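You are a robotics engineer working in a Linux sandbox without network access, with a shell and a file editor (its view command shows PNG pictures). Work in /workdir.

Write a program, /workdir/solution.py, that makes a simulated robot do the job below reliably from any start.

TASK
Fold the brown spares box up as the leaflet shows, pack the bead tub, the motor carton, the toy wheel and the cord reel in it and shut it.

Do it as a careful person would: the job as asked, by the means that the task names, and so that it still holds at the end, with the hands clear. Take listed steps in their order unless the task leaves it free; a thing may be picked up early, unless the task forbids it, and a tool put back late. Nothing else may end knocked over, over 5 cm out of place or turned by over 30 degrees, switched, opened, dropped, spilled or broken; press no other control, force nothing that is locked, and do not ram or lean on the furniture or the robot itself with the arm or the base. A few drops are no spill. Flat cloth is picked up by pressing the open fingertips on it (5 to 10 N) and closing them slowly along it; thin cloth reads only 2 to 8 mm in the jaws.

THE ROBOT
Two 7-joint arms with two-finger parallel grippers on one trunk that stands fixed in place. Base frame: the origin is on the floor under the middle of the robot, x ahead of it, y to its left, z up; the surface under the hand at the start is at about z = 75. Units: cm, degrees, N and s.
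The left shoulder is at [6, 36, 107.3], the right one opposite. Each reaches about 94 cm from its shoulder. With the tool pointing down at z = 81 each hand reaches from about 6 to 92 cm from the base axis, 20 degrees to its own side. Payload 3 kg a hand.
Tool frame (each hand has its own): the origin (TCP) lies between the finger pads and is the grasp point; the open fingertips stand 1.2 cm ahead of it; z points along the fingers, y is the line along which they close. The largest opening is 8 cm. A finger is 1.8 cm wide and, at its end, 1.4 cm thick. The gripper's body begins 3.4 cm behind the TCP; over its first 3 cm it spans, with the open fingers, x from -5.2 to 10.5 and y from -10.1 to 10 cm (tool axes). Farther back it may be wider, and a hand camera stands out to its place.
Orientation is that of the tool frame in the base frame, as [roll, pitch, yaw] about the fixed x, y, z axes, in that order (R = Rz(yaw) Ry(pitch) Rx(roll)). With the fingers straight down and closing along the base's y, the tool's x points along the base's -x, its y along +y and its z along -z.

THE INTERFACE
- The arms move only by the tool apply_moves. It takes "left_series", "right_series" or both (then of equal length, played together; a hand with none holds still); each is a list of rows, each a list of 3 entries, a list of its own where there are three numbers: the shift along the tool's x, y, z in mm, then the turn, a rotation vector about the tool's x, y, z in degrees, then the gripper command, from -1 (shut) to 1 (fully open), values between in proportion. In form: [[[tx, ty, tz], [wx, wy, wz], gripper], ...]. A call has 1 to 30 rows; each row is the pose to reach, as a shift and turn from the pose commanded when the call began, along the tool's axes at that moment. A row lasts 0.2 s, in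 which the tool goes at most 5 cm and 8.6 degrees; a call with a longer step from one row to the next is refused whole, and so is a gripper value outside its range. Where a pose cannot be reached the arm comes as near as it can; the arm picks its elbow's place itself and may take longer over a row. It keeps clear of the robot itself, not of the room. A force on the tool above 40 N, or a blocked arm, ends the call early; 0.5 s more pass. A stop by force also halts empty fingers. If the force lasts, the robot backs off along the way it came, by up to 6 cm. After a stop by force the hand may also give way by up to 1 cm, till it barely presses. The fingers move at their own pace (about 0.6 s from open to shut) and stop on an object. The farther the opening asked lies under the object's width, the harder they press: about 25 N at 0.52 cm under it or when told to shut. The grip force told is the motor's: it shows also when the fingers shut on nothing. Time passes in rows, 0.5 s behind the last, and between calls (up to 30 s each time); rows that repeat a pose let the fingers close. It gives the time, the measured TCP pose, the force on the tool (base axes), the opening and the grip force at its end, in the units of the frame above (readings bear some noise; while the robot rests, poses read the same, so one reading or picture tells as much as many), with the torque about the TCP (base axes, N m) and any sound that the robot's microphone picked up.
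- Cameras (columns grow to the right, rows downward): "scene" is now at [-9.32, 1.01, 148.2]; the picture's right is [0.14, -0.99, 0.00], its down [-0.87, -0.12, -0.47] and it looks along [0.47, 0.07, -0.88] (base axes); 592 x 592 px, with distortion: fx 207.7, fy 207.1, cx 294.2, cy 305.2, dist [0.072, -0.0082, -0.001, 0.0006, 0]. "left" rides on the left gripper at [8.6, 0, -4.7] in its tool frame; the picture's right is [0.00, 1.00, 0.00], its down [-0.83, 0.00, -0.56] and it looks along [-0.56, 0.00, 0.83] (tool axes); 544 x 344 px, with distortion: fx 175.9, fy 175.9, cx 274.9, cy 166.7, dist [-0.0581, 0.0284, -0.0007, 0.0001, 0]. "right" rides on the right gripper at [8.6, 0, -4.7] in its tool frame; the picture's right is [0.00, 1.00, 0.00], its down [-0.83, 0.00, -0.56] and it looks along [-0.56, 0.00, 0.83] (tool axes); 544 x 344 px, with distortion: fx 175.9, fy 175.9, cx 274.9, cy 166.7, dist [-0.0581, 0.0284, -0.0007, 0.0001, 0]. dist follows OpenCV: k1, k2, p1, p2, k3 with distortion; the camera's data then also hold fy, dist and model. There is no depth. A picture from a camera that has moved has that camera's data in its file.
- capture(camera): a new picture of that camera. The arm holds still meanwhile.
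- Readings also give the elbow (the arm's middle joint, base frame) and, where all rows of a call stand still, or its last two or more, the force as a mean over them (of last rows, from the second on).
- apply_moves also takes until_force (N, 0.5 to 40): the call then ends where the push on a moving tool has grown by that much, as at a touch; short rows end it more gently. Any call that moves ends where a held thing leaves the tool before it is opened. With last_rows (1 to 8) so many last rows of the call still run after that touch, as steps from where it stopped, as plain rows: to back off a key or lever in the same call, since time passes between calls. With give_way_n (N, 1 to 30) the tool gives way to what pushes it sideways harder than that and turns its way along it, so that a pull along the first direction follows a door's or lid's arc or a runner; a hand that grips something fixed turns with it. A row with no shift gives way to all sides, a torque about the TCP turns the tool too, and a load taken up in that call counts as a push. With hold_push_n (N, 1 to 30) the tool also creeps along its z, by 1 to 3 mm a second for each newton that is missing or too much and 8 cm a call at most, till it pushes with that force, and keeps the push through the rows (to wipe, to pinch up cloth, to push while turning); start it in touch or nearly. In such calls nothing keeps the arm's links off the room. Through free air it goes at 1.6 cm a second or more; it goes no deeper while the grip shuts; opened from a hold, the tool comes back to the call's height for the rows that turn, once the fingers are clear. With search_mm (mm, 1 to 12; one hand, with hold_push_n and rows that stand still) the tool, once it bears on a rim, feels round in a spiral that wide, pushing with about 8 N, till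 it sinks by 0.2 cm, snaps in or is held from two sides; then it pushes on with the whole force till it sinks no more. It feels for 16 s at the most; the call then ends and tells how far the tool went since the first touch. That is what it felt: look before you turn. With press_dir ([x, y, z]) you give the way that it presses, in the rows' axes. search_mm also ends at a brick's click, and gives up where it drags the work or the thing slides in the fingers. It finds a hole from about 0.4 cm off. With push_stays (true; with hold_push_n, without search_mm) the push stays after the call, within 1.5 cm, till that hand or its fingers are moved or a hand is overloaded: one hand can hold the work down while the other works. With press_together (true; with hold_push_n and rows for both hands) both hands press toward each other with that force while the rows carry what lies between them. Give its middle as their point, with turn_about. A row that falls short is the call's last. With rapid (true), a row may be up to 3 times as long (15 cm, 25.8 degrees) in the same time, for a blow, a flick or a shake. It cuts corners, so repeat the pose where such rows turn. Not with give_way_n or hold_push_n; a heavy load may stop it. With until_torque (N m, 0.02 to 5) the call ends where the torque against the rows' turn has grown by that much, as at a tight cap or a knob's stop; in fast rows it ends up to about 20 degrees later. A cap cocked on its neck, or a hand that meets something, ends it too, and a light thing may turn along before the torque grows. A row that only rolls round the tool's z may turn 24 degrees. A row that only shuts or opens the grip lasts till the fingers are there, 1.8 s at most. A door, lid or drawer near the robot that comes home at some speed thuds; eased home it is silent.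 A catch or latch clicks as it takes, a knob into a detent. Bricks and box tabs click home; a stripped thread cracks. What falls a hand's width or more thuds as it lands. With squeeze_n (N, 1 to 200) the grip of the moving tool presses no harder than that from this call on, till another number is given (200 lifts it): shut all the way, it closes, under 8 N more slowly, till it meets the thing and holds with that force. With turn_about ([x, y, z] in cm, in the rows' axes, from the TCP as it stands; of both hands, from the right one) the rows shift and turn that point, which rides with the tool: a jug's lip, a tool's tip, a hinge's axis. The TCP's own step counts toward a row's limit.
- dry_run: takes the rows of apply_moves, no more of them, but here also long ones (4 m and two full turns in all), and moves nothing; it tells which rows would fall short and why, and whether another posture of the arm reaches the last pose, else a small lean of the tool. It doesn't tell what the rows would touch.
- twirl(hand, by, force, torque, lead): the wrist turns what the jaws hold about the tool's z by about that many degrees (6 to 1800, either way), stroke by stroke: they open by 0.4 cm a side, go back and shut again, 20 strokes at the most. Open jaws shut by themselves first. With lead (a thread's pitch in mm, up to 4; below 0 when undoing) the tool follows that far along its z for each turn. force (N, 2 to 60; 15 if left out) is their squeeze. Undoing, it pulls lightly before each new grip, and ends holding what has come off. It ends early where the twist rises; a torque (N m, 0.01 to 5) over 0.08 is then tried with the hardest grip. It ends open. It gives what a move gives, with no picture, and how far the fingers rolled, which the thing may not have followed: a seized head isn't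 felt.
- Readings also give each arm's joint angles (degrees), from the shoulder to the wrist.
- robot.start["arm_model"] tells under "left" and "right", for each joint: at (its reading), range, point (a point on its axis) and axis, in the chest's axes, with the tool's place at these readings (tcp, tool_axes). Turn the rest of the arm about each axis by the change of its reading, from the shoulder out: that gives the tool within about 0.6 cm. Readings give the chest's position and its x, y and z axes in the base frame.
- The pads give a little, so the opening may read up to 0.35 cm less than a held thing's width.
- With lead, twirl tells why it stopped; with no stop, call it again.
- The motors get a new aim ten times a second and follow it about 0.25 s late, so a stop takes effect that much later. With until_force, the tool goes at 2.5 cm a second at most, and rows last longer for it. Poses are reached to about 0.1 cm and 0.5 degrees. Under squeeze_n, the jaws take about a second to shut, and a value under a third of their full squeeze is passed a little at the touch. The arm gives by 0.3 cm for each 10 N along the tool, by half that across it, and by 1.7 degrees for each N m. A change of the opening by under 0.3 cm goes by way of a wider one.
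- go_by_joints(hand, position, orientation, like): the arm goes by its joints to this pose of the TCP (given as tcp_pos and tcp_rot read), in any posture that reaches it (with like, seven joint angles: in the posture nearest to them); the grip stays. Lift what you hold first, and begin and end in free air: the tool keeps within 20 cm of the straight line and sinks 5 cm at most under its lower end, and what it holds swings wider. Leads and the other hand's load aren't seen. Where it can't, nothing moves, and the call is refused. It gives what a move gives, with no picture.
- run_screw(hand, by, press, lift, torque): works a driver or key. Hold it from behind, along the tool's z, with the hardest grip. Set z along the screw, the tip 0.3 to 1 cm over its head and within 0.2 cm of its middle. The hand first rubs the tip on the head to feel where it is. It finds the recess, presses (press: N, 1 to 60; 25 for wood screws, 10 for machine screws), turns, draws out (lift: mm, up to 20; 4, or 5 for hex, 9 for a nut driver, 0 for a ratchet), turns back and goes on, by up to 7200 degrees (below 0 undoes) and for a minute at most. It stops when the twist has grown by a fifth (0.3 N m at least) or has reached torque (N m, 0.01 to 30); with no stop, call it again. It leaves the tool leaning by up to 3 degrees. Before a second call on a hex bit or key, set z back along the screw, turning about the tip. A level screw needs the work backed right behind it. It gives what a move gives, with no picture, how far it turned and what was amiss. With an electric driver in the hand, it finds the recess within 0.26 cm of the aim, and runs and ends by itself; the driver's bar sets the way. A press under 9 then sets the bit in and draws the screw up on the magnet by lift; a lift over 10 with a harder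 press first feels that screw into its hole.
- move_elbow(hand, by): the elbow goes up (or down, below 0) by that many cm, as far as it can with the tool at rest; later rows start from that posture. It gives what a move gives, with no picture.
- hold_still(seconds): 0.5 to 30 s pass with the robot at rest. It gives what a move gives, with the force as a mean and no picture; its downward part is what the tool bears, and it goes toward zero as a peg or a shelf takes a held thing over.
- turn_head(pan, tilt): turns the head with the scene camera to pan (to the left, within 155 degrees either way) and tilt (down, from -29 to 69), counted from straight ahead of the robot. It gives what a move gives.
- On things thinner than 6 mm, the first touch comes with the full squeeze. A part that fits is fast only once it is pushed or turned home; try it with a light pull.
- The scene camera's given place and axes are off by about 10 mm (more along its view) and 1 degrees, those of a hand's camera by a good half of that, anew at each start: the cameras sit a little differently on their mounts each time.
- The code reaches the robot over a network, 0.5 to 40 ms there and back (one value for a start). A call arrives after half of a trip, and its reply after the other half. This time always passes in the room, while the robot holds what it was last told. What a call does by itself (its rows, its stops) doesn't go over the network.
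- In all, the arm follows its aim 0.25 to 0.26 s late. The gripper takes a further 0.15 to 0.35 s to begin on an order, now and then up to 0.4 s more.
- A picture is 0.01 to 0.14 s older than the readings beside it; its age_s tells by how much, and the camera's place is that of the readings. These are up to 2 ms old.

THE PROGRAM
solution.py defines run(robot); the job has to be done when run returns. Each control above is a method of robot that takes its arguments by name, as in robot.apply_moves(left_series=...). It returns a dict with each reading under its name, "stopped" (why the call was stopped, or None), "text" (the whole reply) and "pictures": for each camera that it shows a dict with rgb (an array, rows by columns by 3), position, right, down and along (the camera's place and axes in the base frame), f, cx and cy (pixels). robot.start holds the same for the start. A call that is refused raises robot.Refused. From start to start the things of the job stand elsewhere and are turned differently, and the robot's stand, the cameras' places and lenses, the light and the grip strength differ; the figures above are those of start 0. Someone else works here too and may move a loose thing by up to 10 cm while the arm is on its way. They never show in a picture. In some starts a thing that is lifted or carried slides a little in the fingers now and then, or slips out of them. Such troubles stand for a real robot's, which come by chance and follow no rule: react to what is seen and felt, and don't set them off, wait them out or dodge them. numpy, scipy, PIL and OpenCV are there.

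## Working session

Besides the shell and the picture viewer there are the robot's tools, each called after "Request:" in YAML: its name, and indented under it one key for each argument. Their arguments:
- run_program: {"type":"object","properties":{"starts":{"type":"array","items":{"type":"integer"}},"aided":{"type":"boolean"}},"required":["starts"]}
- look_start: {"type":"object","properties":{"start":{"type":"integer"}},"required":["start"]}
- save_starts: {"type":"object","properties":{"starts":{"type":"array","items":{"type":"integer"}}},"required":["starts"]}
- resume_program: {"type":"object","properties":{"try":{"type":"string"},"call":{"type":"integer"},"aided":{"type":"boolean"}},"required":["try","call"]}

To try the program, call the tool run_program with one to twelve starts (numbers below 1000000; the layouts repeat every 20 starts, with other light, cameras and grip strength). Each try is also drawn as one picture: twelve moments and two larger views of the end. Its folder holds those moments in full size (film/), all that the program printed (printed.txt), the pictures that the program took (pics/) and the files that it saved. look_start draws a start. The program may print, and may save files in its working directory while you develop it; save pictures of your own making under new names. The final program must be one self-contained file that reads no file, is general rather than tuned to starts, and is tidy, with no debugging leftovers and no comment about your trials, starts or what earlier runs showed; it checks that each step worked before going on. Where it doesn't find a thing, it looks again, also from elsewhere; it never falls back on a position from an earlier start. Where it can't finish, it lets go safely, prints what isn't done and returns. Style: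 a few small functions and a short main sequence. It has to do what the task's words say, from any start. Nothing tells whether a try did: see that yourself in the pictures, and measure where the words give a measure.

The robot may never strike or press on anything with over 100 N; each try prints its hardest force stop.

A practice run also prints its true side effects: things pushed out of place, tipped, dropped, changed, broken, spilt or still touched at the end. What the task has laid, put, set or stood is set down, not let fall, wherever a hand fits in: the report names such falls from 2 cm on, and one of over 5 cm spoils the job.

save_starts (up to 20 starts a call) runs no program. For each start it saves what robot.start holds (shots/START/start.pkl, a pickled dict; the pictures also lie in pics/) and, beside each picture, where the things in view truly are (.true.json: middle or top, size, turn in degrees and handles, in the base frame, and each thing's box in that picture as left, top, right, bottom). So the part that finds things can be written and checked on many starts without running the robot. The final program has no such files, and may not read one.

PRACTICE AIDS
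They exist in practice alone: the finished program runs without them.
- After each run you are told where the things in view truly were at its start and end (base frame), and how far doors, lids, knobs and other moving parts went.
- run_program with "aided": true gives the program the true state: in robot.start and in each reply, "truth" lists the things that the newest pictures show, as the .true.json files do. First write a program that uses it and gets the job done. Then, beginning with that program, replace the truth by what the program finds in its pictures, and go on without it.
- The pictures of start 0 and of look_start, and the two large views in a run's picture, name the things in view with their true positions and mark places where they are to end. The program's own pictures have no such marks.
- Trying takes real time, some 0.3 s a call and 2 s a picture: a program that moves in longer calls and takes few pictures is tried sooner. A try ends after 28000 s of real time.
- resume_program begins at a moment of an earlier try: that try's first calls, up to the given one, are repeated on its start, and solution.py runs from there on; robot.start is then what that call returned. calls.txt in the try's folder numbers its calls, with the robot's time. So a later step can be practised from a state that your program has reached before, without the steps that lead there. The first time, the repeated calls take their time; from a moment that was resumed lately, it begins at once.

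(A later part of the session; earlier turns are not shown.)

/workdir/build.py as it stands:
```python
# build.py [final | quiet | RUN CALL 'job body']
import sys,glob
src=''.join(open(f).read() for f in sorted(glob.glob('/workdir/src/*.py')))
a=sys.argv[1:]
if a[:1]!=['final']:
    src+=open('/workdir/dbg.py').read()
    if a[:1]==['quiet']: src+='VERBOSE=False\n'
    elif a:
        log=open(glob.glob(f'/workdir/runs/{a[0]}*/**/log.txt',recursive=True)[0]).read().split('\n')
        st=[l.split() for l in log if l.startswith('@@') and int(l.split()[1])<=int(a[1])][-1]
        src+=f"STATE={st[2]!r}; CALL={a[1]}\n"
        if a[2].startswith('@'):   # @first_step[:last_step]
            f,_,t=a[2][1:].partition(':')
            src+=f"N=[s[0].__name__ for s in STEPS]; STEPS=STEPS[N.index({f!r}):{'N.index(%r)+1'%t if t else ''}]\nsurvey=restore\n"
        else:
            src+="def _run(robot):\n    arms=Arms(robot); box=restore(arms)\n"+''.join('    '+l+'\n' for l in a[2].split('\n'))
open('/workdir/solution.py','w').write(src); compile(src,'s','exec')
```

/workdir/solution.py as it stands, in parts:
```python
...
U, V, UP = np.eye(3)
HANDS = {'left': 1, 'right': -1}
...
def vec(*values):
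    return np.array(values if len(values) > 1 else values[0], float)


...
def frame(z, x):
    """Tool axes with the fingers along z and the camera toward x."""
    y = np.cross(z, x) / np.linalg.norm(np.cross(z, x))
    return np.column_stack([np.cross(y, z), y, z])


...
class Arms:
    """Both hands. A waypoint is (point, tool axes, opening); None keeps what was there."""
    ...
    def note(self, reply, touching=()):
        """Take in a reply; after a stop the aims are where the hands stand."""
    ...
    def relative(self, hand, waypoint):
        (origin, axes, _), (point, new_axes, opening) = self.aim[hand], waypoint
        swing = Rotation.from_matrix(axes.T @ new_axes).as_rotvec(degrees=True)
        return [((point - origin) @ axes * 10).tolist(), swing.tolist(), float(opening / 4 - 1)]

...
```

View /workdir/v/sheet.png

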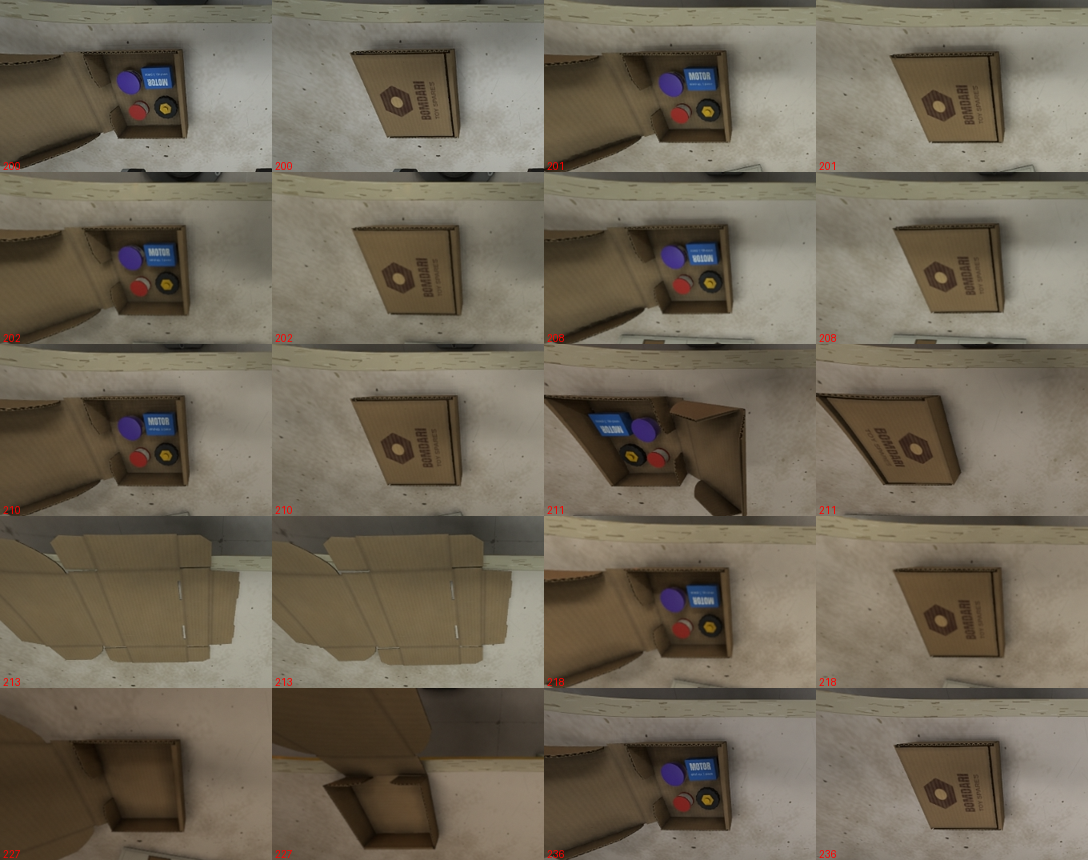

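```bash
cd /workdir && tail -22 runs/100_start213/calls.txt | tr '\n' ';'; echo; tail -14 runs/100_start227/calls.txt | tr '\n' ';'; echo; cat src/e_fold.py
```

```text
151 189.3 s apply_moves;152 191.8 s apply_moves;153 196.8 s go_by_joints;154 201.1 s go_by_joints;155 201.1 s capture;156 201.1 s capture;157 206.9 s apply_moves;158 209.2 s apply_moves;159 210.4 s apply_moves;160 212.1 s apply_moves;161 216.1 s apply_moves;162 222.6 s apply_moves;163 224.0 s apply_moves;164 239.5 s hold_still;165 244.0 s apply_moves;166 245.8 s apply_moves;167 247.7 s apply_moves;168 248.5 s apply_moves;169 250.0 s apply_moves;170 250.8 s apply_moves;171 252.5 s apply_moves;172 253.3 s apply_moves;
331 619.1 s apply_moves;332 621.1 s hold_still;333 623.0 s apply_moves;334 624.6 s apply_moves;335 626.3 s apply_moves;336 628.8 s apply_moves;337 629.8 s apply_moves;338 631.7 s apply_moves;339 634.3 s go_by_joints;340 635.0 s apply_moves;341 636.7 s apply_moves;342 637.4 s apply_moves;343 638.9 s apply_moves;344 639.6 s apply_moves;


# ---------------------------------------------------------------- folding

def fingertips(box, point, out, lean, camera, opening=None):
    """Fingers side by side across `out`, the hand leaning that way, their lowest edge at point."""
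    z, face = -out * sin(lean) - UP * cos(lean), -out * cos(lean) + UP * sin(lean)
    return box.tool(vec(point) - 1.2 * z + 0.9 * np.sign(lean) * face, z, camera * out, opening)


def levering(box, crease, out, length, angle, lean, overlap=1.3):
    """The fingers' flank under the free edge of a panel that stands at that angle."""
    z, face = -out * sin(lean) - UP * cos(lean), -out * cos(lean) + UP * sin(lean)
    along, normal = out * cos(angle) + UP * sin(angle), -out * sin(angle) + UP * cos(angle)
    tips = vec(crease) + (UP - normal) * CARD / 2
    if angle <= 90 - lean:
        tips += length * along + overlap * z
    else:
        tips += (length - overlap + np.interp(angle, (90, 140), (0, 0.18))) * along
    return box.tool(tips - 0.9 * face - 1.2 * z, z, -out)


def rolled(box, point, out, roll, opening, offset):
    """Fingers closing along `out` and rolled toward it; point lies offset from their tips' middle."""
    z, across = out * sin(roll) - UP * cos(roll), out * cos(roll) + UP * sin(roll)
    return box.tool(vec(point) - 1.2 * z - offset * across, z, U, opening)


def moved(waypoint, by):
    return waypoint[0] + by, *waypoint[1:]


def hold_down(arms, hand, waypoint, newtons):
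    arms.go(hand, moved(waypoint, 5 * UP), moved(waypoint, 0.6 * UP), speed=15)
    arms.go(hand, moved(waypoint, -0.03 * newtons * UP), speed=1.2)
    expect(arms.force(hand)[2] > 4, 'the card is not under the holding hand')


def expect_card(arms, hand, what):
    expect(0.12 < arms.width(hand) < 1.5, f'the {what} is not between the fingers')


def at_edge(arms, box):
    """The place at which one side of the blank juts out over the bench's edge."""
    return box.at(arms.bench_edge + 10.85, 6 * box.side, 0)


def behind_ends(box):
    """Each hand's (u, v, opening) at the far edge of the blank's two narrow ends."""
    return {box.front_hand: (-8.3, -16, 0), box.lid_hand: (-7.6, 30.6, 0)}


def beside_sides(box):
    """Each hand's (u, v, opening) with the blank's two sides between the hands."""
    return {hand: (13.97 * s * (1 if box.yaw < 0 else -1), 4, 8) for hand, s in HANDS.items()}


def slide(arms, box, goal, contacts):
    """Push the flat blank to the goal by its edges; a hand leans to reach behind a far blank."""
    lean = np.interp(box.x, (61, 66), (0.1, 18))

    def hands(place, z, gap):
        return {hand: [fingertips(place, (u - gap, v, z), U, lean, 1, opening) if u < 0 else
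                       fingertips(place, (u + gap, v, z), -U, 0.1, -1, opening)]
                for hand, (u, v, opening) in contacts.items()}

    arms.move(hands(box, 14, 1.2))
    arms.move(hands(box, 1, 1.2))
    arms.move(hands(box, 0.15, 1), speed=2)
    arms.move(hands(box, 0.15, -0.06), speed=2)
    for k in span(0, 1, 0.15)[1:]:
        arms.move(hands(box.toward(goal, k), 0.15, -0.06), speed=6, turn=20)
    arms.move(hands(goal, 0.6, 1), speed=3)
    return locate(arms, goal)[0]


def lay_at_edge(arms, box):
    """Slide the blank to the edge; by its ends if it lies square, with the leaflet close behind."""
    goal = at_edge(arms, box)
    there = lambda: abs(box.x - goal.x) < 0.6 and abs(box.y - goal.y) < 3 and abs(box.yaw) < 3
    if abs(box.yaw) < 20 and box.x > goal.x + 2:
        box = slide(arms, box, goal, behind_ends(box))
    for _ in range(4):
        if not there():
            box = slide(arms, box, goal, beside_sides(box))
    expect(there(), 'the flat box could not be slid to the edge')
    return box


def near_side(box, angle):
    return levering(box, (8.65, 2, 0), U, 5.32, angle, 32)


def reach_under(arms, box, held, opening):
    """One hand under the side that juts out, the other holding the blank down at that point."""
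    holder, folder = box.front_hand, box.lid_hand
    arms.move({holder: [fingertips(box, (-14, -4, 12), -V, 0, 1),
                        fingertips(box, (*held, 8), -U, 10, 1)],
               folder: [fingertips(box, (17, 2, 12), V, 0, 1),
                        fingertips(box, (17, 2, 6), U, 32, -1)]})
    arms.go(folder, moved(near_side(box, -2), 2 * box.axes @ U), near_side(box, -2), speed=8)
    hold_down(arms, holder, fingertips(box, (*held, CARD), -U, 10, 1, opening), 22)


def start_far_crease(arms, box):
    """Tilt the blank with its far side held down, so that this side will stand off the bench."""
    box = lay_at_edge(arms, box)
    lean = np.interp(box.x, (42, 56), (32, 40))
    tilt = lambda angle: levering(box, (-8.65, 2, 0), U, 22.62, angle, lean)
    reach_under(arms, box, (-11.5, -4), 4.4)
    arms.go(box.lid_hand, *map(tilt, span(0, 44, 3)), speed=12)
    arms.go(box.lid_hand, *map(tilt, span(42, 0, 3)), near_side(box, -2), speed=15)
    arms.shift(box.lid_hand, 4 * box.axes @ U, speed=8)
    return box


def raise_near_side(arms, box):
    """Fold the near side well past upright and hold it there, so that it springs back to upright."""
    folder, side = box.lid_hand, lambda angle: near_side(box, angle)
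    reach_under(arms, box, (-7.3, 0), 8)
    arms.go(folder, *map(side, span(0, 90)), speed=8)
    arms.go(folder, *map(side, span(90, 154, 2)), speed=3)
    arms.wait(15)
    arms.go(folder, *map(side, span(154, 70)), speed=10)


def raise_far_side(arms, box):
    """Fold the far side up against a hand behind the near one, then push the box onto the bench."""
    folder, stop = box.front_hand, box.lid_hand
    side = lambda angle: levering(box, (-8.65, 0, 0), -U, 5.32, angle, 10,
                                  np.interp(angle, (12, 25), (0.7, 1.3)))
    behind = lambda u, z: fingertips(box, (u, 3, z), U, 21, 1)
    ready = moved(side(12), -box.axes @ U)
    arms.move({stop: [behind(12.4, 10), behind(12.4, 2), behind(10.6, 1)],
               folder: [moved(ready, z * UP) for z in (10, 2, 1)]}, speed=12)
    arms.move({stop: [behind(10.6, 0.12)], folder: [ready]}, speed=3)
    arms.go(folder, *map(side, span(12, 130)), speed=8)
    arms.go(folder, *map(side, span(132, 150, 2)))
    arms.wait(15)
    arms.go(folder, *map(side, span(150, 70)), speed=10)
    arms.shift(folder, box.axes @ (-1, -4, 12))
    arms.go(stop, behind(3.6, CARD), speed=6)
    arms.shift(stop, 3 * box.axes @ U)
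    return box.at(*box.point(-6.8, 0, 0)[:2], box.yaw)


def fold_ears(arms, box, end):
    """Swing both ears at one end inward."""
    folder, holder = (box.front_hand, box.lid_hand)[::-end]
    rest = lambda z: fingertips(box, (0, 20 if end < 0 else -17, z), -end * V, 0, 1, 8)
    arms.move({folder: [fingertips(box, (0, 14 * end, 14), end * V, 0, 1)], holder: [rest(8)]})
    hold_down(arms, holder, rest(CARD), 14)
    for s in [s for s in (-end, end) if box.folds['ear', s, end] < 75]:
        def ear(angle, z=4.3, aside=0, opening=None):
            along = end * V * cos(angle) - s * U * sin(angle)
            return box.tool(vec(s * (8.65 + aside), end * 7.82, z) + 4.6 * along, -UP, along, opening)

        start = max(box.folds['ear', s, end], 0)
        arms.go(folder, ear(start, 10, 1, 4.5), ear(start, 4.3, 1), ear(start), speed=15)
        arms.grip(folder, 0)
        expect_card(arms, folder, 'ear')
        arms.go(folder, *map(ear, span(start, 135, 8)))
        box.folds['ear', s, end] = 68
        arms.go(folder, *map(ear, span(135, 152, 2)))
        arms.wait(6)
        expect_card(arms, folder, 'ear')
        box.folds['ear', s, end] = 88
        arms.go(folder, *map(ear, span(152, 88, 8)))
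        arms.grip(folder, 3)
        arms.go(folder, ear(88, 10))


def fold_front_ears(arms, box):
    fold_ears(arms, box, -1)


def fold_back_ears(arms, box):
    fold_ears(arms, box, 1)


def raise_front(arms, box):
    """Lift the box by its near side, get a fingertip under the front panel and stand it up."""
    folder, holder = box.front_hand, box.lid_hand
    wall = lambda aside, z, opening=None: box.tool((8.65 + aside, 2, z), -UP, V, opening)
    front = lambda angle: levering(box, (1, -8.15, 0), -V, 11.05, angle, 38)
    low = lambda v, z=CARD: fingertips(box, (1, v, z), -V, 38, -1, 0)
    arms.move({holder: [wall(1, 10, 4.5)], folder: [fingertips(box, (1, -20, 10), U, 0, 1, 0)]})
    arms.move({holder: [wall(0.3, 10), wall(0.3, 2.8), wall(0, 2.8)],
               folder: [low(-24, 6), low(-23), low(-23)]}, speed=15)
    arms.grip(holder, 0)
    expect_card(arms, holder, 'side wall')
    arms.go(holder, wall(0, 9), speed=8)
    arms.go(folder, low(-19.5), speed=6)
    arms.move({folder: [front(14), front(20)], holder: [wall(0, 6), wall(0, 2.6)]}, speed=5)
    arms.go(folder, *map(front, span(20, 90)), speed=10)
    arms.go(folder, *map(front, span(90, 30)), speed=12)
    arms.shift(folder, -4 * box.axes @ V)
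    arms.grip(holder, 4.5)


def forward(angle):
    """Direction of a front panel that is folded up by that angle in all."""
    return -V * cos(angle) + UP * sin(angle)


def inner_crease(front, top):
    return vec(0, -8.15, CARD / 2) + 5.3 * forward(front) + 0.67 * forward(front + top)


def crease_inner_wall(arms, box):
    """Pinch the inner wall and bend it over, so that it will roll at its own creases."""
    hand = box.front_hand
    under = lambda angle, reach: rolled(
        box, vec(0, -8.15, CARD / 2) + reach * forward(angle), -V, -25, 3, 1.5)
    pinch = lambda front, top, angle, reach=3.2: box.tool(
        inner_crease(front, top) + reach * forward(angle), -forward(angle), U)
    arms.go(hand, *[moved(under(33, 9.3), box.axes @ by) for by in ((0, -3, 6), (0, -1, 0))])
    arms.go(hand, under(33, 10), under(45, 9.6), under(55, 9), pinch(65, 0, 65), speed=8)
    arms.grip(hand, 0)
    expect_card(arms, hand, 'inner wall')
    arms.go(hand, *[pinch(np.interp(a, (65, 100), (65, 35)), np.interp(a, (65, 80), (0, 12)), a)
                    for a in span(65, 135, 5)], speed=6, turn=25)
    box.folds |= {'front': 40, 'top': 2, 'inner': 47}
    arms.wait(4)
    arms.go(hand, *[pinch(40, 4, a) for a in span(130, 90, 5)])
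    arms.grip(hand, 4.3)
    arms.go(hand, pinch(40, 4, 90, 8))


def seat_tabs(arms, box):
    """Squeeze the double wall to bring the tabs over their slots, then press on its top."""
    hand = box.front_hand
    seat = lambda z, roll=0, opening=0: box.tool(
        (0, -7.82, z), -UP * cos(roll) - V * sin(roll), U, opening)
    arms.heard = ''
    arms.go(hand, seat(2.6, 0, 1.5), speed=1.5)
    for squeeze in (14, 18, 22, 22):
        arms.go(hand, *[seat(2.6)] * 8, speed=1.5, squeeze_n=squeeze, exact=False)
        z = 2.0
        for roll in (2, 4, 6, 6, 8, 6):
            with suppress(Stuck):
                arms.go(hand, seat(z, roll), speed=1, turn=8, squeeze_n=4, load=True)
            if arms.heard.count('click') >= 2:
                return arms.go(hand, *[(None, None, 3)] * 4, seat(4, 0, 3), speed=4, squeeze_n=200)
            z -= min(0.25, 0.03 * (32 - arms.force(hand)[2]))
    raise Stuck('the tabs did not click')


def roll_front(arms, box):
    """Roll the inner wall over the ears and lock it, also if it has sprung out of an earlier roll."""
    hand, gap = box.front_hand, 4.3
    first, upright, least_top = (160, 200, 39) if box.folds['top'] > 20 else (85, 160, 0)

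    def tuck(angle):
        front = np.interp(angle, (first, upright), (40, 90))
        top = max(np.interp(angle, (85, 160, 200, 265), (3, 8, 13, 70)), least_top)
        roll, normal = np.interp(angle, (190, 240), (-20, 0)), forward(angle - 90)
        point = inner_crease(front, top) + 3.5 * forward(angle) + normal * CARD / 2
        if angle < 200:
            point += 0.7 * abs(normal @ forward(roll)) * normal
            return rolled(box, point, -V, roll, gap, -gap / 2 - 0.7)
        opening = min(gap, (point[1] + 8.35) / cos(roll))
        return rolled(box, point, -V, roll, opening, -opening / 2)

    hold_down(arms, box.lid_hand, fingertips(box, (0, 22, CARD), V, 15, 1, 8), 15)
    if box.folds['inner'] < 25:
        crease_inner_wall(arms, box)
    arms.go(hand, *[moved(tuck(first), box.axes @ (0, -2, z)) for z in (5, 0)], speed=15)
    arms.go(hand, *map(tuck, span(first, 265, 4)), speed=5)
    box.folds |= {'front': 50, 'top': 39, 'inner': 71}
    arms.shift(box.lid_hand, 3 * UP)
    seat_tabs(arms, box)


def front_wall(box, z=1.85, opening=None, pitch=0):
    """The hand astride the finished front wall, with the tray pitched about that wall's foot."""
    turn = rot(U, pitch)
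    return box.tool(vec(0, -8.3, 0) + turn @ (0, 0.48, z), turn @ -UP, U, opening)


def hold_front_wall(arms, box):
    """The palm presses on the wall and the fingers only flank it: a pinch would lift the tabs out."""
    hand = box.front_hand
    arms.go(hand, front_wall(box, 11, 3.5), front_wall(box, 2.9), speed=15)
    arms.go(hand, front_wall(box), speed=1.5)
    arms.grip(hand, 1.1)
    expect(arms.force(hand)[2] > 4, 'the front wall is not under the palm')


def raise_back(arms, box):
    """Tip the tray, get a fingertip under the lid and stand it up with the back wall."""
    holder, folder = box.front_hand, box.lid_hand
    low = lambda v, z=CARD: fingertips(box, (0, v, z), V, 38, -1, 0)
    back = lambda angle: levering(box, (0, 8.17, 0), V, 24.9, angle, 38, 2)
    arms.go(folder, fingertips(box, (0, 28, 10), U, 0, 1, 0), low(36, 8), low(35.5))
    hold_front_wall(arms, box)
    arms.go(holder, front_wall(box, pitch=13))
    arms.go(folder, low(31.5), speed=8)
    arms.move({holder: [front_wall(box)], folder: [back(8)]}, speed=6)
    arms.go(folder, *map(back, span(8, 108)), speed=14)
    arms.wait(5)
    arms.go(folder, *map(back, span(108, 35)), speed=14)
    arms.shift(folder, box.axes @ (0, 4, 3))
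    arms.go(folder, fingertips(box, (0, 34, 26), U, 0, 1, 6))
    arms.grip(holder, 3)


def lid_axes(slope):
    """Along the lid and out of its inner face."""
    return V * cos(slope) + UP * sin(slope), -V * sin(slope) + UP * cos(slope)


def fold_flap(arms, box):
    hand = box.lid_hand

    def flap(angle, reach, aside=0, opening=None, slope=35):
        along, inward = lid_axes(slope)
        way = lambda a: along * cos(a) + inward * sin(a)
        crease = vec(0, 8.17, CARD / 2) + 20.55 * along
        return box.tool(crease + reach * way(angle) + aside * way(angle + 90), -way(angle), U, opening)

    hold_front_wall(arms, box)
    arms.go(hand, box.tool((0, 28, 28), -UP, U), flap(45, 5, -3.6, 8, 56), flap(45, 1.3, -3.6, 8, 52))
    arms.go(hand, *[flap(45, 1.3, -3.6, 8, slope) for slope in span(52, 35)], speed=8)
    arms.go(hand, *[flap(45, 1.5, -w / 2, w) for w in span(7.2, 0, 0.5)], *[flap(45, 1.6)] * 4)
    expect_card(arms, hand, 'flap')
    arms.go(hand, *[flap(angle, 1.6) for angle in span(45, 110)])
    arms.go(hand, *[flap(angle, 1.6, slope=38) for angle in span(110, 55)])
    arms.go(hand, *[flap(55, 1.6, slope=slope) for slope in [*span(38, 70), *span(70, 48)]], speed=14)
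    arms.grip(hand, 3)
    arms.grip(box.front_hand, 3)
    arms.go(hand, flap(55, 9, slope=48))


def turn_box(arms, box, goal):
    """Slide the box round by a side wall."""
    hand = box.lid_hand
    wall = lambda place, z, opening=None: place.tool((8.65, -1.5, z), -UP, V, opening)
    arms.station({box.front_hand: (vec(goal.x - 4, 34 * box.side, BENCH + 32), -U)})
    arms.go(hand, wall(box, 26, 3), wall(box, 4.5), speed=15)
    arms.grip(hand, 0)
    expect_card(arms, hand, 'side wall')
    arms.go(hand, *[wall(box.toward(goal, k), 4.7) for k in span(0, 1, 0.15)], wall(goal, 4.5),
            speed=10, turn=30)
    expect_card(arms, hand, 'side wall')
    arms.grip(hand, 2.5)
    return goal


def turn_lid_to_robot(arms, box):
    return turn_box(arms, box, box.at(max(arms.bench_edge + 11, 48), 0, -90 * box.side))


def turn_lid_aside(arms, box):
    return turn_box(arms, box, box.at(arms.bench_edge + 15, 0, 0))


def wing(box, s, angle, reach, aside=0, opening=None, slope=47):
    """Fingers pointing at a wing's crease from that angle."""
    along, inward = lid_axes(slope)
    way = lambda a: s * U * cos(a) + inward * sin(a)
    crease = vec(s * 8.2, 8.17, CARD / 2) + 15 * along
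    return box.tool(crease + reach * way(angle) + aside * way(angle + 90), -way(angle), along, opening)


def jaws(box, s, reach, upper, gap, angle=-2):
    """Open fingers at a wing's crease, the upper one's face that far above the wing's line."""
    return wing(box, s, angle, reach + 1.2, upper - gap / 2, gap)


def fold_wing(arms, box, hand, s):
    """Swing the pinched wing in, then take it with the lid between the jaws and press it flat."""
    arms.go(hand, *[wing(box, s, angle, 1.6) for angle in [*span(28, 112), *span(112, 50)]])
    arms.go(hand, *[jaws(box, s, 0.4, 1.7, 3.4, 50)] * 4, jaws(box, s, 7, 1.7, 3.4, 50), speed=12)
    arms.go(hand, jaws(box, s, 9, 1.5, 4.2, 30), jaws(box, s, 5, 0.5, 4.2))
    arms.go(hand, *[jaws(box, s, *step) for step in (
        (2.4, 0.5, 4.2), (1.5, 1.4, 4.2), (0.2, 2.2, 4.2), (-1, 2.3, 4.2), (-2.5, 2, 3.6))], speed=3)
    arms.go(hand, *[(jaws(box, s, -2.5, 2 - 1.6 * k, 3.6 - 2.8 * k)[0], None, 0)
                    for k in (0, 0, 0.25, 0.5, 0.75, 1, 1, 1)], squeeze_n=20)
    expect(0.42 < arms.width(hand) < 1, 'a wing is not folded flat between the fingers')
    arms.wait(1.5)
    arms.go(hand, *[jaws(box, s, -2.5, 1.6, 2)] * 3, jaws(box, s, -4.4, 1.6, 2), speed=3, squeeze_n=200)


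def fold_wings(arms, box):
    """Pinch both wings and fold them one by one, while the other hand steadies the lid."""
    hands = {1: box.front_hand, -1: box.lid_hand}
    both = lambda path, **options: arms.move({hand: path(s) for s, hand in hands.items()}, **options)
    slope = box.folds['back'] + box.folds['lid'] * 2 / 3 - 2
    arms.station({hand: (box.point(s * 24, 10, 26), -U) for s, hand in hands.items()})
    both(lambda s: [wing(box, s, 45, reach, -3.6, 8, slope + 8) for reach in (6, 1.3)])
    both(lambda s: [wing(box, s, 45, 1.3, -3.6, 8, slope)], speed=6)
    both(lambda s: [wing(box, s, 45, 1.5, -w / 2, w, slope) for w in [*span(7.2, 0, 0.5), 0, 0, 0, 0]])
    for hand in HANDS:
        expect_card(arms, hand, 'wing')
    both(lambda s: [wing(box, s, angle, 1.6) for angle in span(45, 28)], speed=6)
    for s, hand in hands.items():
        fold_wing(arms, box, hand, s)
    both(lambda s: [(jaws(box, s, -4.4 + 2 * k, 1.6 + 3.8 * k, 2 + 4.5 * k)[0], None, 6.5)
                    for k in (0, 0.3, 0.6, 1, 1, 1)])
    both(lambda s: [jaws(box, s, 5, 5.4, 6.5), moved(jaws(box, s, 9, 5.4, 6.5), 4 * UP)], speed=8)


def before_flap(box, v, z):
    """Nearly level fingers that point at the flap, with their lower edge at (v, z)."""
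    along, camera = V * sin(62) - UP * cos(62), V * cos(62) + UP * sin(62)
    return box.tool(vec(0, v, z) - 1.2 * along - 0.9 * camera, along, camera, 4)


def behind_lid(box, v, z, roll=45, outer=1):
    """The leading fingertip's outer (or inner) edge at (v, z)."""
    return rolled(box, (0, v, z), V, -roll, 8, -4 - 1.4 * outer)


def on_lid(box, slope, reach):
    """The fingertip that far along the outside of the lid, which is still open by that slope."""
    along, outward = lid_axes(180 - slope)
    _, v, z = vec(0, 8.17, 5.45) + reach * along - outward * CARD / 2
    return behind_lid(box, v, z, np.clip(slope, 33, 45), slope > 45)


def shut_lid(arms, box):
    """Tip the lid over with the wings inside, guide the flap behind the front wall, press down."""
    guide, pusher = box.front_hand, box.lid_hand
    before, behind = partial(before_flap, box), partial(behind_lid, box)
    low = lambda slope: behind(1.7, 5.6 + 6.5 * sin(slope) / cos(slope), 33, 0)
    tipping = [on_lid(box, slope, reach) for slope, reach in (
        (70, 4.8), (60, 5.4), (52, 5.9), (46, 6.2), (44, 5.6), (38, 6.4), (33, 7))]
    arms.station({guide: (box.point(0, -18, 25), box.axes @ V),
                  pusher: (box.point(0, 36, 25), box.axes @ U)})
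    arms.move({guide: [before(-13, 12), before(-10, 4.5), before(-8.4, 4.5)],
               pusher: [behind(30, 18), behind(28, 9), behind(26, 9)]}, speed=12)
    arms.go(pusher, behind(12, 9), speed=8)
    jammed = arms.go(pusher, behind(9, 9.6), *tipping, low(28), low(23), until_force=20)
    expect(not jammed, 'the wings did not go into the box')
    arms.go(guide, before(-12, 4.5), before(-12, 11), speed=8)
    arms.go(guide, before(-8.5, 11), before(-7.2, 10), before(-6.4, 9.1), before(-5.8, 8.6), speed=3)
    arms.move({guide: [before(-6.4, 7.6)], pusher: [low(11)]}, speed=1.5)
    arms.go(guide, before(-12, 8.5), speed=5)
    jammed = arms.go(pusher, low(-1.5), speed=1.5, until_force=20)
    expect(not jammed, 'the flap did not go into the box')
    arms.shift(pusher, box.axes @ (0, 2, 3), speed=6)
```

```bash
cd /workdir && cat src/f_pack.py
```

```text
# ---------------------------------------------------------------- packing

PLACES = {'motor carton': (3.7, -3.2), 'toy wheel': (-3.1, -3.3),
          'bead tub': (3.1, 2.8), 'cord reel': (-3.4, 2.8)}
GRASP = 2.05


def find_things(arms, names):
    """{name: place} on the bench, looking from farther places for those not seen at once."""
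    things = {}
    for ahead, apart in ((4, 24), (14, 40), (-4, 36), (6, 52)):
        views = overlook(arms, (arms.bench_edge + ahead, 0), 37, apart)
        seen = {name: spot(views, name) for name in names if name not in things}
        things |= {name: place for name, place in seen.items() if place is not None}
        if len(things) == len(names):
            return things
    raise Stuck('not found: ' + ', '.join(name for name in names if name not in things))


def above(place, z, yaw=None, lean=0, opening=None):
    """Fingers down over a place; at yaw 0 they close along y, with no yaw the hand keeps its axes."""
    axes = None if yaw is None else rot(UP, yaw) @ rot(V, lean) @ frame(-UP, -U)
    return vec(*place[:2], BENCH + z), axes, opening


def lean_at(place):
    """Close under a shoulder the elbow cannot fold enough, so the hand leans outward there."""
    return np.interp(np.hypot(place[0] - 6, abs(place[1]) - 36), (25, 35), (25, 0))


def distance(point, start, end):
    """From a point to a stretch, on the bench."""
    way = end[:2] - start[:2]
    share = np.clip((point[:2] - start[:2]) @ way / (way @ way + 1e-9), 0, 1)
    return np.linalg.norm(start[:2] + share * way - point[:2])


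def grasp_yaw(name, things):
    """Across the carton's short side; for a round thing, wherever the fingers have room."""
    place = things[name]
    if name == 'motor carton':
        return (place[2] + 90) % 180 - 90

    def room(yaw):
        jaws = 4.5 * vec(-sin(yaw), cos(yaw))
        return min([7] + [distance(things[other], place[:2] - jaws, place[:2] + jaws)
                          for other in things if other != name])

    return max((0, 30, -30, 60, -60, 85), key=room)


def hover(arms, hand, name, things):
    """Find the thing from above, close in, and look once more that it still lies there."""
    arms.rise(16, [hand])
    arms.go(hand, above(things[name][:2] + (6, 0), 16, 0, lean_at(things[name]), 8))
    place = spot(arms.look([hand]), name)
    if place is None or np.linalg.norm((place - things[name])[:2]) > 3:
        return False
    things[name] = place
    arms.go(hand, above(place, 6.5, grasp_yaw(name, things), lean_at(place), THINGS[name][3] + 2.2))
    view, = arms.look([hand])
    top = vec(*place[:2], BENCH + THINGS[name][2]) + np.mgrid[-1:1:5j, -1:1:5j, 0:1].reshape(3, -1).T
    return np.mean(likeness(view, name, view.project(top)) > 0.55) > 0.3


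def holds(arms, hand, name):
    return -0.9 < arms.width(hand) - THINGS[name][3] < 0.4


def pick_up(arms, hand, name, things):
    """Grip the thing where it stands. False if it is not between the fingers."""
    if not hover(arms, hand, name, things):
        return False
    if not arms.go(hand, above(things[name], GRASP), until_force=4):
        arms.grip(hand, 0)
        if holds(arms, hand, name):
            return True
    arms.grip(hand, THINGS[name][3] + 2.2)
    return False


def release(arms, hand, name):
    """Open, wipe the fingers down past the thing, and look that it has not risen with them."""
    for _ in range(3):
        arms.grip(hand, THINGS[name][3] + 0.7)
        arms.go(hand, *[moved(arms.aim[hand], z * UP) for z in (-0.35, -0.35, 0)], speed=2)
        arms.shift(hand, 3.5 * UP, speed=6)
        (point, axes), (view,) = arms.pose(hand), arms.look([hand])
        top = point + (THINGS[name][2] - GRASP) * UP - 0.7 * axes[:, 0]
        if likeness(view, name, view.project(top[None])) < 0.7:
            return
        arms.shift(hand, -3.5 * UP, speed=3)
    raise Stuck(f'the {name} clings to a finger')


def set_down(arms, hand, name, path):
    """Carry the thing along the path, then lower it till it stands, unless it got away."""
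    *way, last = path
    arms.go(hand, *way, moved(last, 1.6 * UP), speed=16, load=True)
    if holds(arms, hand, name):
        arms.go(hand, moved(last, -0.2 * UP), speed=1.5, until_force=2.5)
        release(arms, hand, name)
    arms.rise(10, [hand])


def lift(name, things, goal):
    """How high to carry a thing across the bench: no higher than the other things ask."""
    clear = all(distance(things[other], things[name], goal) > 8.5 for other in things if other != name)
    return 1.6 if clear else 4.4


def way_aside(arms, name, things, in_the_way=lambda place: False):
    """To the nearest free place at the thing's own side of the bench."""
    start, first = things[name][:2], max(arms.bench_edge + 7, 43)
    places = [vec(first + x, np.sign(start[1]) * y) for x in range(0, 17, 2) for y in (49, 53, 57)]
    free = [place for place in places if not in_the_way(place) and all(
        np.linalg.norm(place - things[other][:2]) > 9 for other in things if other != name)]
    expect(free, f'there is no room to put the {name} aside')
    place = min(free, key=lambda place: np.linalg.norm(place - start) + abs(place[1]))
    z = GRASP + lift(name, things, place)
    return [above(start, z), above(place, z), above(place, GRASP)]


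def way_into(box, name, things):
    """Over the nearer side wall, high enough for a thing that has slid down in the fingers."""
    (u, v), side = PLACES[name], np.sign(things[name][1]) * box.side
    over = lambda u, v, z: above(box.point(u, v, 0), GRASP + z, box.yaw + 90 * box.side)
    z = lift(name, things, box.point(20 * side, -3, 0))
    return [above(things[name], GRASP + z), over(20 * side, -3, z), over(15.5 * side, -3, 7.6),
            over(u, -3, 7.6), over(u, v, 6.5), over(u, v, CARD)]


def hand_for(place):
    return 'left' if place[1] > 0 else 'right'


def clear_bench(arms, box):
    """Move the things aside where they lie in the way of the blank or of the folding hands."""
    swept = [box.toward(at_edge(arms, box), k) for k in span(0, 1, 0.1)]

    def in_the_way(place):
        places = [blank.local(vec(*place[:2], BENCH)) for blank in swept]
        return abs(place[1]) < 46 or any(abs(u) < 19 and -24 < v < 38 for u, v, _ in places)

    for _ in range(10):
        things = find_things(arms, THINGS)
        todo = [name for name in things if in_the_way(things[name])]
        if not todo:
            return
        name = max(todo, key=lambda name: abs(things[name][1]))
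        hand = hand_for(things[name])
        if pick_up(arms, hand, name, things):
            set_down(arms, hand, name, way_aside(arms, name, things, in_the_way))
    raise Stuck('the things could not be put aside')


def in_tray(box, place):
    return place is not None and abs(box.local(vec(*place[:2], BENCH))).max() < 7.5


def pack(arms, box):
    """Put in one thing after another till all are seen in the tray."""
    for _ in range(12):
        box, views = locate(arms, box)
        unseen = [name for name in PLACES if not in_tray(box, spot(views, name, CARD))]
        things = find_things(arms, unseen) if unseen else {}
        todo = [name for name in unseen if not in_tray(box, things[name])]
        if not todo:
            return box
        name, hand = todo[0], hand_for(things[todo[0]])
        if pick_up(arms, hand, name, things):
            upright = lean_at(things[name]) < 1
            set_down(arms, hand, name,
                     way_into(box, name, things) if upright else way_aside(arms, name, things))
    raise Stuck('still outside: ' + ', '.join(todo))
```

```bash
cd /workdir && python3 build.py && cat >> solution.py <<'EOF'
def _run(robot):
    arms=Arms(robot)
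    R=arms.readings
    for h in HANDS: print(h,R[h+'_tcp_pos'],R[h+'_tcp_rot'],R[h+'_joint angles'],R[h+'_elbow'])
    axes=frame(-UP,-U); ori=Rotation.from_matrix(axes).as_euler('xyz',degrees=True).tolist()
    for h in HANDS:
        point=arms.aim[h][0]
        print(h,'dry',robot.r.dry_run(**{h+'_series':[arms.relative(h,(point,axes,8))]})['text'])
        for kw in (dict(like=[0,0,0,130,0,50,0]),dict()):
            try:
                r=robot.go_by_joints(hand=h,position=point.tolist(),orientation=ori,**kw); arms.note(r)
                print(h,kw,'ok',r[h+'_joint angles']); break
            except robot.Refused as e: print(h,kw,'refused',e)
EOF
```

```text
(no output)
```

Request:
resume_program:
  try: "100_start213"
  call: 167

```text
start 213: the program ran to its end; ended at 256 s after 4 calls; force stops 0; side effects: none; picture: runs/101_start213/film.png
truly, at the start (base frame, cm): brown spares box middle [64.6, 3.9, 75.1], turned -164.0 degrees; bead tub middle [60.3, 41.7, 76.3], turned 115.0 degrees; brown spares box inside top [64.7, 3.7, 75.3], turned -164.0 degrees; motor carton middle [68.7, 37.8, 76.3], turned 131.0 degrees; toy wheel middle [70.2, -40.2, 76.0], turned 99.0 degrees; cord reel middle [52.7, -32.7, 76.3], turned 135.0 degrees; brown spares box right lid wing middle [60.5, -19.5, 75.1], turned to 0.0 degrees (shut 90.0, open 0.0); brown spares box inner wall middle [60.1, 20.0, 75.1], turned to -0.0 degrees (shut 90.0, open 0.0); brown spares box wall top middle [60.9, 17.2, 75.1], turned to -0.0 degrees (shut 90.0, open 0.0); brown spares box right front ear middle [50.8, 11.2, 75.1], turned to -0.0 degrees (shut 90.0, open 0.0); brown spares box right back ear middle [56.6, -9.5, 75.1], turned to 0.0 degrees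 (shut 90.0, open 0.0); brown spares box front wall middle [61.7, 14.3, 75.1], turned to -0.0 degrees (shut 90.0, open 0.0); brown spares box lid middle [70.3, -16.5, 75.1], turned to 0.0 degrees (shut 90.0, open 0.0); brown spares box right side middle [53.7, 0.9, 75.1], turned to -0.0 degrees (shut 90.0, open 0.0); brown spares box left front ear middle [72.6, 17.3, 75.1], turned to -0.0 degrees (shut 90.0, open 0.0); brown spares box lid flap middle [72.9, -26.0, 75.1], turned to 0.0 degrees (shut 90.0, open 0.0)
truly, at the end (base frame, cm): brown spares box middle [56.8, 6.0, 75.1], turned -179.0 degrees; bead tub middle [60.2, 49.1, 76.3], turned 116.0 degrees; brown spares box inside top [56.8, 5.8, 75.3], turned -179.0 degrees; motor carton middle [68.2, 53.3, 76.3], turned 131.0 degrees; toy wheel middle [68.3, -49.0, 76.0], turned 99.0 degrees; cord reel middle [52.4, -48.6, 76.3], turned 135.0 degrees; brown spares box right front ear middle [47.2, 16.4, 77.8], turned to -9.7 degrees (shut 90.0, open 0.0); brown spares box front wall middle [56.5, 16.8, 75.2], turned to 0.3 degrees (shut 90.0, open 0.0); brown spares box wall top middle [56.5, 19.8, 75.2], turned to -0.0 degrees (shut 90.0, open 0.0); brown spares box lid middle [57.3, -15.2, 75.2], turned to -0.0 degrees (shut 90.0, open 0.0); brown spares box inner wall middle [56.4, 22.7, 75.2], turned to 0.1 degrees (shut 90.0, open 0.0); brown spares box lid flap middle [57.5, -25.0, 75.1], turned to 0.0 degrees (shut 90.0, open 0.0); brown spares box right side middle [47.9, 5.7, 77.8], turned to 85.9 degrees (shut 90.0, open 0.0); brown spares box right lid wing middle [47.1, -15.7, 75.2], turned to 0.0 degrees (shut 90.0, open 0.0); brown spares box right back ear middle [47.7, -5.0, 77.8], turned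 to -9.7 degrees (shut 90.0, open 0.0); brown spares box left front ear middle [67.8, 17.0, 75.7], turned to 0.4 degrees (shut 90.0, open 0.0)
truly, parts that move: brown spares box right lid wing turns from 90 (shut) to 0 (open) degrees: 0 at the start, 0 to 0 on the way, 0 at the end; brown spares box inner wall turns from 90 (shut) to 0 (open) degrees: -0 at the start, -0 to 0.1 on the way, 0.1 at the end; brown spares box wall top turns from 90 (shut) to 0 (open) degrees: -0 at the start, -0 to -0 on the way, -0 at the end; brown spares box right front ear turns from 90 (shut) to 0 (open) degrees: -0 at the start, -22.4 to -0 on the way, -9.7 at the end; brown spares box right back ear turns from 90 (shut) to 0 (open) degrees: 0 at the start, -22.3 to 0 on the way, -9.7 at the end; brown spares box front wall turns from 90 (shut) to 0 (open) degrees: -0 at the start, -0 to 1.2 on the way, 0.3 at the end; brown spares box lid turns from 90 (shut) to 0 (open) degrees: 0 at the start, 0 to 0.1 on the way, -0 at the end; brown spares box right side turns from 90 (shut) to 0 (open) degrees: -0 at the start, -0.2 to 144.2 on the way, 85.9 at the end
left [54.4, 17.75, 101.16] [-179.9, 10.0, 1.5] [-58.6, 23.2, 83.4, 120.8, -20.2, 67.2, -142.8] [19.84, 43.34, 135.73]
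right [54.43, -18.43, 101.05] [-180.0, -31.9, 1.3] [18.7, -8.3, -1.8, 147.8, -41.8, 12.6, -125.7] [9.44, -35.33, 139.77]
left dry every row is in reach
left {'like': [0, 0, 0, 130, 0, 50, 0]} ok [-9.7, -1.4, 30.2, 129.3, 0.9, 51.9, 20.0]
right dry right hand would fall short: row 1 (row 1: joint 2, 7 at its end (1 is at the shoulder); short by 0.0 cm and 87.0 degrees; another posture of the arm reaches the last pose)
right {'like': [0, 0, 0, 130, 0, 50, 0]} ok [13.7, -1.3, 6.1, 129.7, 0.4, 51.6, 19.5]
```

Request:
resume_program:
  try: "100_start227"
  call: 339

```text
start 227: the program ran to its end; ended at 638 s after 4 calls; force stops 0; side effects: none; picture: runs/102_start227/film.png
truly, at the start (base frame, cm): brown spares box middle [66.9, 10.7, 75.1], turned 151.0 degrees; bead tub middle [56.2, 40.5, 76.3], turned 101.0 degrees; brown spares box inside top [66.8, 10.5, 75.3], turned 151.0 degrees; motor carton middle [68.2, 35.6, 76.3], turned -102.0 degrees; toy wheel middle [68.1, -34.4, 76.0], turned -16.0 degrees; cord reel middle [73.5, -24.9, 76.3], turned -109.0 degrees; brown spares box left lid wing middle [65.3, -13.1, 75.1], turned to 0.0 degrees (shut 90.0, open 0.0); brown spares box left back ear middle [71.5, -4.2, 75.1], turned to 0.0 degrees (shut 90.0, open 0.0); brown spares box lid middle [56.6, -7.8, 75.1], turned to 0.0 degrees (shut 90.0, open 0.0); brown spares box lid flap middle [51.8, -16.4, 75.1], turned to 0.0 degrees (shut 90.0, open 0.0); brown spares box back wall middle [61.6, 1.2, 75.1], turned to -0.0 degrees (shut 90.0, open 0.0); brown spares box right side middle [57.0, 16.2, 75.1], turned to -0.0 degrees (shut 90.0, open 0.0); brown spares box right front ear middle [62.2, 25.6, 75.1], turned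 to -0.0 degrees (shut 90.0, open 0.0); brown spares box right lid wing middle [47.4, -3.1, 75.1], turned to 0.0 degrees (shut 90.0, open 0.0); brown spares box left side middle [76.7, 5.1, 75.1], turned to -0.0 degrees (shut 90.0, open 0.0); brown spares box right back ear middle [51.7, 6.8, 75.1], turned to 0.0 degrees (shut 90.0, open 0.0)
truly, at the end (base frame, cm): brown spares box middle [56.7, -0.1, 75.1], turned 89.0 degrees; bead tub middle [56.1, 49.0, 76.3], turned 101.0 degrees; brown spares box inside top [56.6, -0.1, 75.3], turned 89.0 degrees; motor carton middle [68.2, 49.1, 76.3], turned -102.0 degrees; toy wheel middle [68.1, -49.0, 76.0], turned -16.0 degrees; cord reel middle [58.0, -49.0, 76.3], turned -109.0 degrees; brown spares box right lid wing middle [40.6, 7.9, 85.8], turned to 99.1 degrees (shut 90.0, open 0.0); brown spares box left lid wing middle [40.4, -7.8, 85.8], turned to 99.2 degrees (shut 90.0, open 0.0); brown spares box lid flap middle [34.3, 0.1, 91.8], turned to 52.7 degrees (shut 90.0, open 0.0); brown spares box lid middle [39.2, 0.1, 84.1], turned to 5.8 degrees (shut 90.0, open 0.0); brown spares box right back ear middle [48.9, 5.7, 77.8], turned to 88.1 degrees (shut 90.0, open 0.0); brown spares box left back ear middle [48.8, -5.8, 77.9], turned to 88.7 degrees (shut 90.0, open 0.0); brown spares box left side middle [56.6, -8.8, 77.8], turned to 88.7 degrees (shut 90.0, open 0.0); brown spares box right side middle [56.8, 8.6, 77.8], turned to 89.3 degrees (shut 90.0, open 0.0); brown spares box back wall middle [46.6, 0.0, 76.9], turned to 40.4 degrees (shut 90.0, open 0.0); brown spares box left front ear middle [64.5, -6.0, 77.9], turned to 89.6 degrees (shut 90.0, open 0.0)
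truly, parts that move: brown spares box left lid wing turns from 90 (shut) to 0 (open) degrees: 0 at the start, 0 to 172 on the way, 99.2 at the end; brown spares box left back ear turns from 90 (shut) to 0 (open) degrees: 0 at the start, -10.6 to 151.1 on the way, 88.7 at the end; brown spares box lid turns from 90 (shut) to 0 (open) degrees: 0 at the start, -1.2 to 20.7 on the way, 5.8 at the end; brown spares box lid flap turns from 90 (shut) to 0 (open) degrees: 0 at the start, 0 to 105.2 on the way, 52.7 at the end; brown spares box back wall turns from 90 (shut) to 0 (open) degrees: -0 at the start, -0.2 to 42 on the way, 40.4 at the end; brown spares box right side turns from 90 (shut) to 0 (open) degrees: -0 at the start, -0.2 to 143.3 on the way, 89.3 at the end; brown spares box right front ear turns from 90 (shut) to 0 (open) degrees: -0 at the start, -19.9 to 150 on the way, 89.6 at the end; brown spares box right lid wing turns from 90 (shut) to 0 (open) degrees: 0 at the start, 0 to 172 on the way, 99.1 at the end
left [48.34, 17.83, 101.01] [180.0, -0.1, 180.0] [4.5, -10.8, 18.5, 139.9, 4.5, 50.6, 19.8] [7.48, 33.39, 139.83]
right [48.25, -18.28, 100.94] [88.0, -47.0, 179.6] [-6.8, 6.3, 2.3, 144.8, 88.2, 92.3, -14.1] [17.61, -36.97, 138.0]
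left dry every row is in reach
left {'like': [0, 0, 0, 130, 0, 50, 0]} ok [4.5, -10.9, 18.5, 139.9, 4.6, 50.6, 19.8]
right dry every row is in reach
right {'like': [0, 0, 0, 130, 0, 50, 0]} ok [4.2, -11.3, 18.3, 140.5, 4.4, 50.4, 19.6]
```

```bash
cd /workdir && python3 build.py && cat >> solution.py <<'EOF'
def _run(robot):
    import time
    arms=Arms(robot)
    R=dict(arms.readings); rng=np.random.default_rng(0)
    axes=frame(-UP,-U); ori=Rotation.from_matrix(axes).as_euler('xyz',degrees=True).tolist()
    print(ori)
    h='left'
    for i in range(24):
        point=vec(R[h+'_tcp_pos'])+rng.normal(0,0.15 if i<12 else 1.5,3)
        out=[]
        for j in range(4):
            try:
                r=robot.go_by_joints(hand=h,position=(point+(0,0,max(0,j-1)*1.5)).tolist(),orientation=ori,like=[0,0,0,130,0,50,0]); out.append('ok'); break
            except robot.Refused as e: out.append('X')
        try: r=robot.go_by_joints(hand=h,position=R[h+'_tcp_pos'],orientation=R[h+'_tcp_rot'],like=R[h+'_joint angles']); out.append(np.round(r[h+'_joint angles']))
        except robot.Refused as e: out.append('backX')
        print(i,*out)
EOF
```

```text
(no output)
```

Request:
resume_program:
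  try: "100_start213"
  call: 167

```text
start 213: the program ran to its end; ended at 466 s after 48 calls; force stops 0; side effects: none; picture: runs/103_start213/film.png
truly, at the start (base frame, cm): brown spares box middle [64.6, 3.9, 75.1], turned -164.0 degrees; bead tub middle [60.3, 41.7, 76.3], turned 115.0 degrees; brown spares box inside top [64.7, 3.7, 75.3], turned -164.0 degrees; motor carton middle [68.7, 37.8, 76.3], turned 131.0 degrees; toy wheel middle [70.2, -40.2, 76.0], turned 99.0 degrees; cord reel middle [52.7, -32.7, 76.3], turned 135.0 degrees; brown spares box right lid wing middle [60.5, -19.5, 75.1], turned to 0.0 degrees (shut 90.0, open 0.0); brown spares box inner wall middle [60.1, 20.0, 75.1], turned to -0.0 degrees (shut 90.0, open 0.0); brown spares box wall top middle [60.9, 17.2, 75.1], turned to -0.0 degrees (shut 90.0, open 0.0); brown spares box right front ear middle [50.8, 11.2, 75.1], turned to -0.0 degrees (shut 90.0, open 0.0); brown spares box right back ear middle [56.6, -9.5, 75.1], turned to 0.0 degrees (shut 90.0, open 0.0); brown spares box front wall middle [61.7, 14.3, 75.1], turned to -0.0 degrees (shut 90.0, open 0.0); brown spares box lid middle [70.3, -16.5, 75.1], turned to 0.0 degrees (shut 90.0, open 0.0); brown spares box right side middle [53.7, 0.9, 75.1], turned to -0.0 degrees (shut 90.0, open 0.0); brown spares box left front ear middle [72.6, 17.3, 75.1], turned to -0.0 degrees (shut 90.0, open 0.0); brown spares box lid flap middle [72.9, -26.0, 75.1], turned to 0.0 degrees (shut 90.0, open 0.0)
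truly, at the end (base frame, cm): brown spares box middle [56.8, 6.0, 75.1], turned -179.0 degrees; bead tub middle [60.2, 49.1, 76.3], turned 116.0 degrees; brown spares box inside top [56.8, 5.8, 75.3], turned -179.0 degrees; motor carton middle [68.2, 53.3, 76.3], turned 131.0 degrees; toy wheel middle [68.3, -49.0, 76.0], turned 99.0 degrees; cord reel middle [52.4, -48.6, 76.3], turned 135.0 degrees; brown spares box right front ear middle [47.2, 16.4, 77.8], turned to -9.7 degrees (shut 90.0, open 0.0); brown spares box front wall middle [56.5, 16.8, 75.2], turned to 0.3 degrees (shut 90.0, open 0.0); brown spares box wall top middle [56.5, 19.8, 75.2], turned to -0.0 degrees (shut 90.0, open 0.0); brown spares box lid middle [57.3, -15.2, 75.2], turned to -0.0 degrees (shut 90.0, open 0.0); brown spares box inner wall middle [56.4, 22.7, 75.2], turned to 0.1 degrees (shut 90.0, open 0.0); brown spares box lid flap middle [57.5, -25.0, 75.1], turned to 0.0 degrees (shut 90.0, open 0.0); brown spares box right lid wing middle [47.1, -15.7, 75.2], turned to 0.0 degrees (shut 90.0, open 0.0); brown spares box right side middle [47.9, 5.7, 77.8], turned to 85.9 degrees (shut 90.0, open 0.0); brown spares box right back ear middle [47.7, -5.0, 77.8], turned to -9.7 degrees (shut 90.0, open 0.0); brown spares box left front ear middle [67.8, 17.0, 75.7], turned to 0.4 degrees (shut 90.0, open 0.0)
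truly, parts that move: brown spares box right lid wing turns from 90 (shut) to 0 (open) degrees: 0 at the start, 0 to 0 on the way, 0 at the end; brown spares box inner wall turns from 90 (shut) to 0 (open) degrees: -0 at the start, -0 to 0.1 on the way, 0.1 at the end; brown spares box wall top turns from 90 (shut) to 0 (open) degrees: -0 at the start, -0 to -0 on the way, -0 at the end; brown spares box right front ear turns from 90 (shut) to 0 (open) degrees: -0 at the start, -9.7 to -0 on the way, -9.7 at the end; brown spares box right back ear turns from 90 (shut) to 0 (open) degrees: 0 at the start, -9.7 to 0 on the way, -9.7 at the end; brown spares box front wall turns from 90 (shut) to 0 (open) degrees: -0 at the start, -0 to 0.3 on the way, 0.3 at the end; brown spares box lid turns from 90 (shut) to 0 (open) degrees: 0 at the start, 0 to 0 on the way, -0 at the end; brown spares box right side turns from 90 (shut) to 0 (open) degrees: -0 at the start, -0 to 85.9 on the way, 85.9 at the end
[180.0, 0.0, 180.0]
0 ok [ -59.   24.   84.  121.  -21.   68. -142.]
1 ok [ -59.   24.   84.  121.  -21.   68. -142.]
2 ok [ -59.   24.   84.  121.  -21.   68. -142.]
3 ok [ -58.   24.   84.  121.  -21.   68. -142.]
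4 ok [ -59.   24.   84.  121.  -21.   68. -142.]
5 ok [ -59.   24.   84.  121.  -20.   67. -143.]
6 ok [ -59.   24.   84.  121.  -21.   68. -142.]
7 ok [ -59.   24.   84.  121.  -21.   68. -143.]
8 ok [ -58.   24.   83.  120.  -21.   68. -142.]
9 ok [ -59.   24.   84.  121.  -21.   68. -142.]
10 ok [ -59.   24.   84.  120.  -21.   68. -142.]
11 ok [ -59.   24.   84.  121.  -21.   68. -142.]
12 ok [ -58.   24.   83.  120.  -21.   68. -142.]
13 ok [ -59.   24.   84.  121.  -21.   67. -142.]
14 ok [ -59.   24.   84.  121.  -21.   68. -142.]
15 ok [ -58.   24.   84.  121.  -21.   67. -142.]
16 ok [ -59.   24.   84.  121.  -21.   67. -142.]
17 ok [ -59.   24.   84.  121.  -21.   68. -142.]
18 ok [ -58.   24.   83.  121.  -20.   68. -143.]
19 ok [ -59.   24.   84.  121.  -20.   68. -143.]
20 ok [ -58.   24.   84.  121.  -20.   68. -143.]
21 ok [ -59.   24.   84.  121.  -21.   67. -142.]
22 ok [ -59.   24.   84.  121.  -21.   67. -142.]
23 ok [ -59.   23.   84.  121.  -20.   67. -143.]
```

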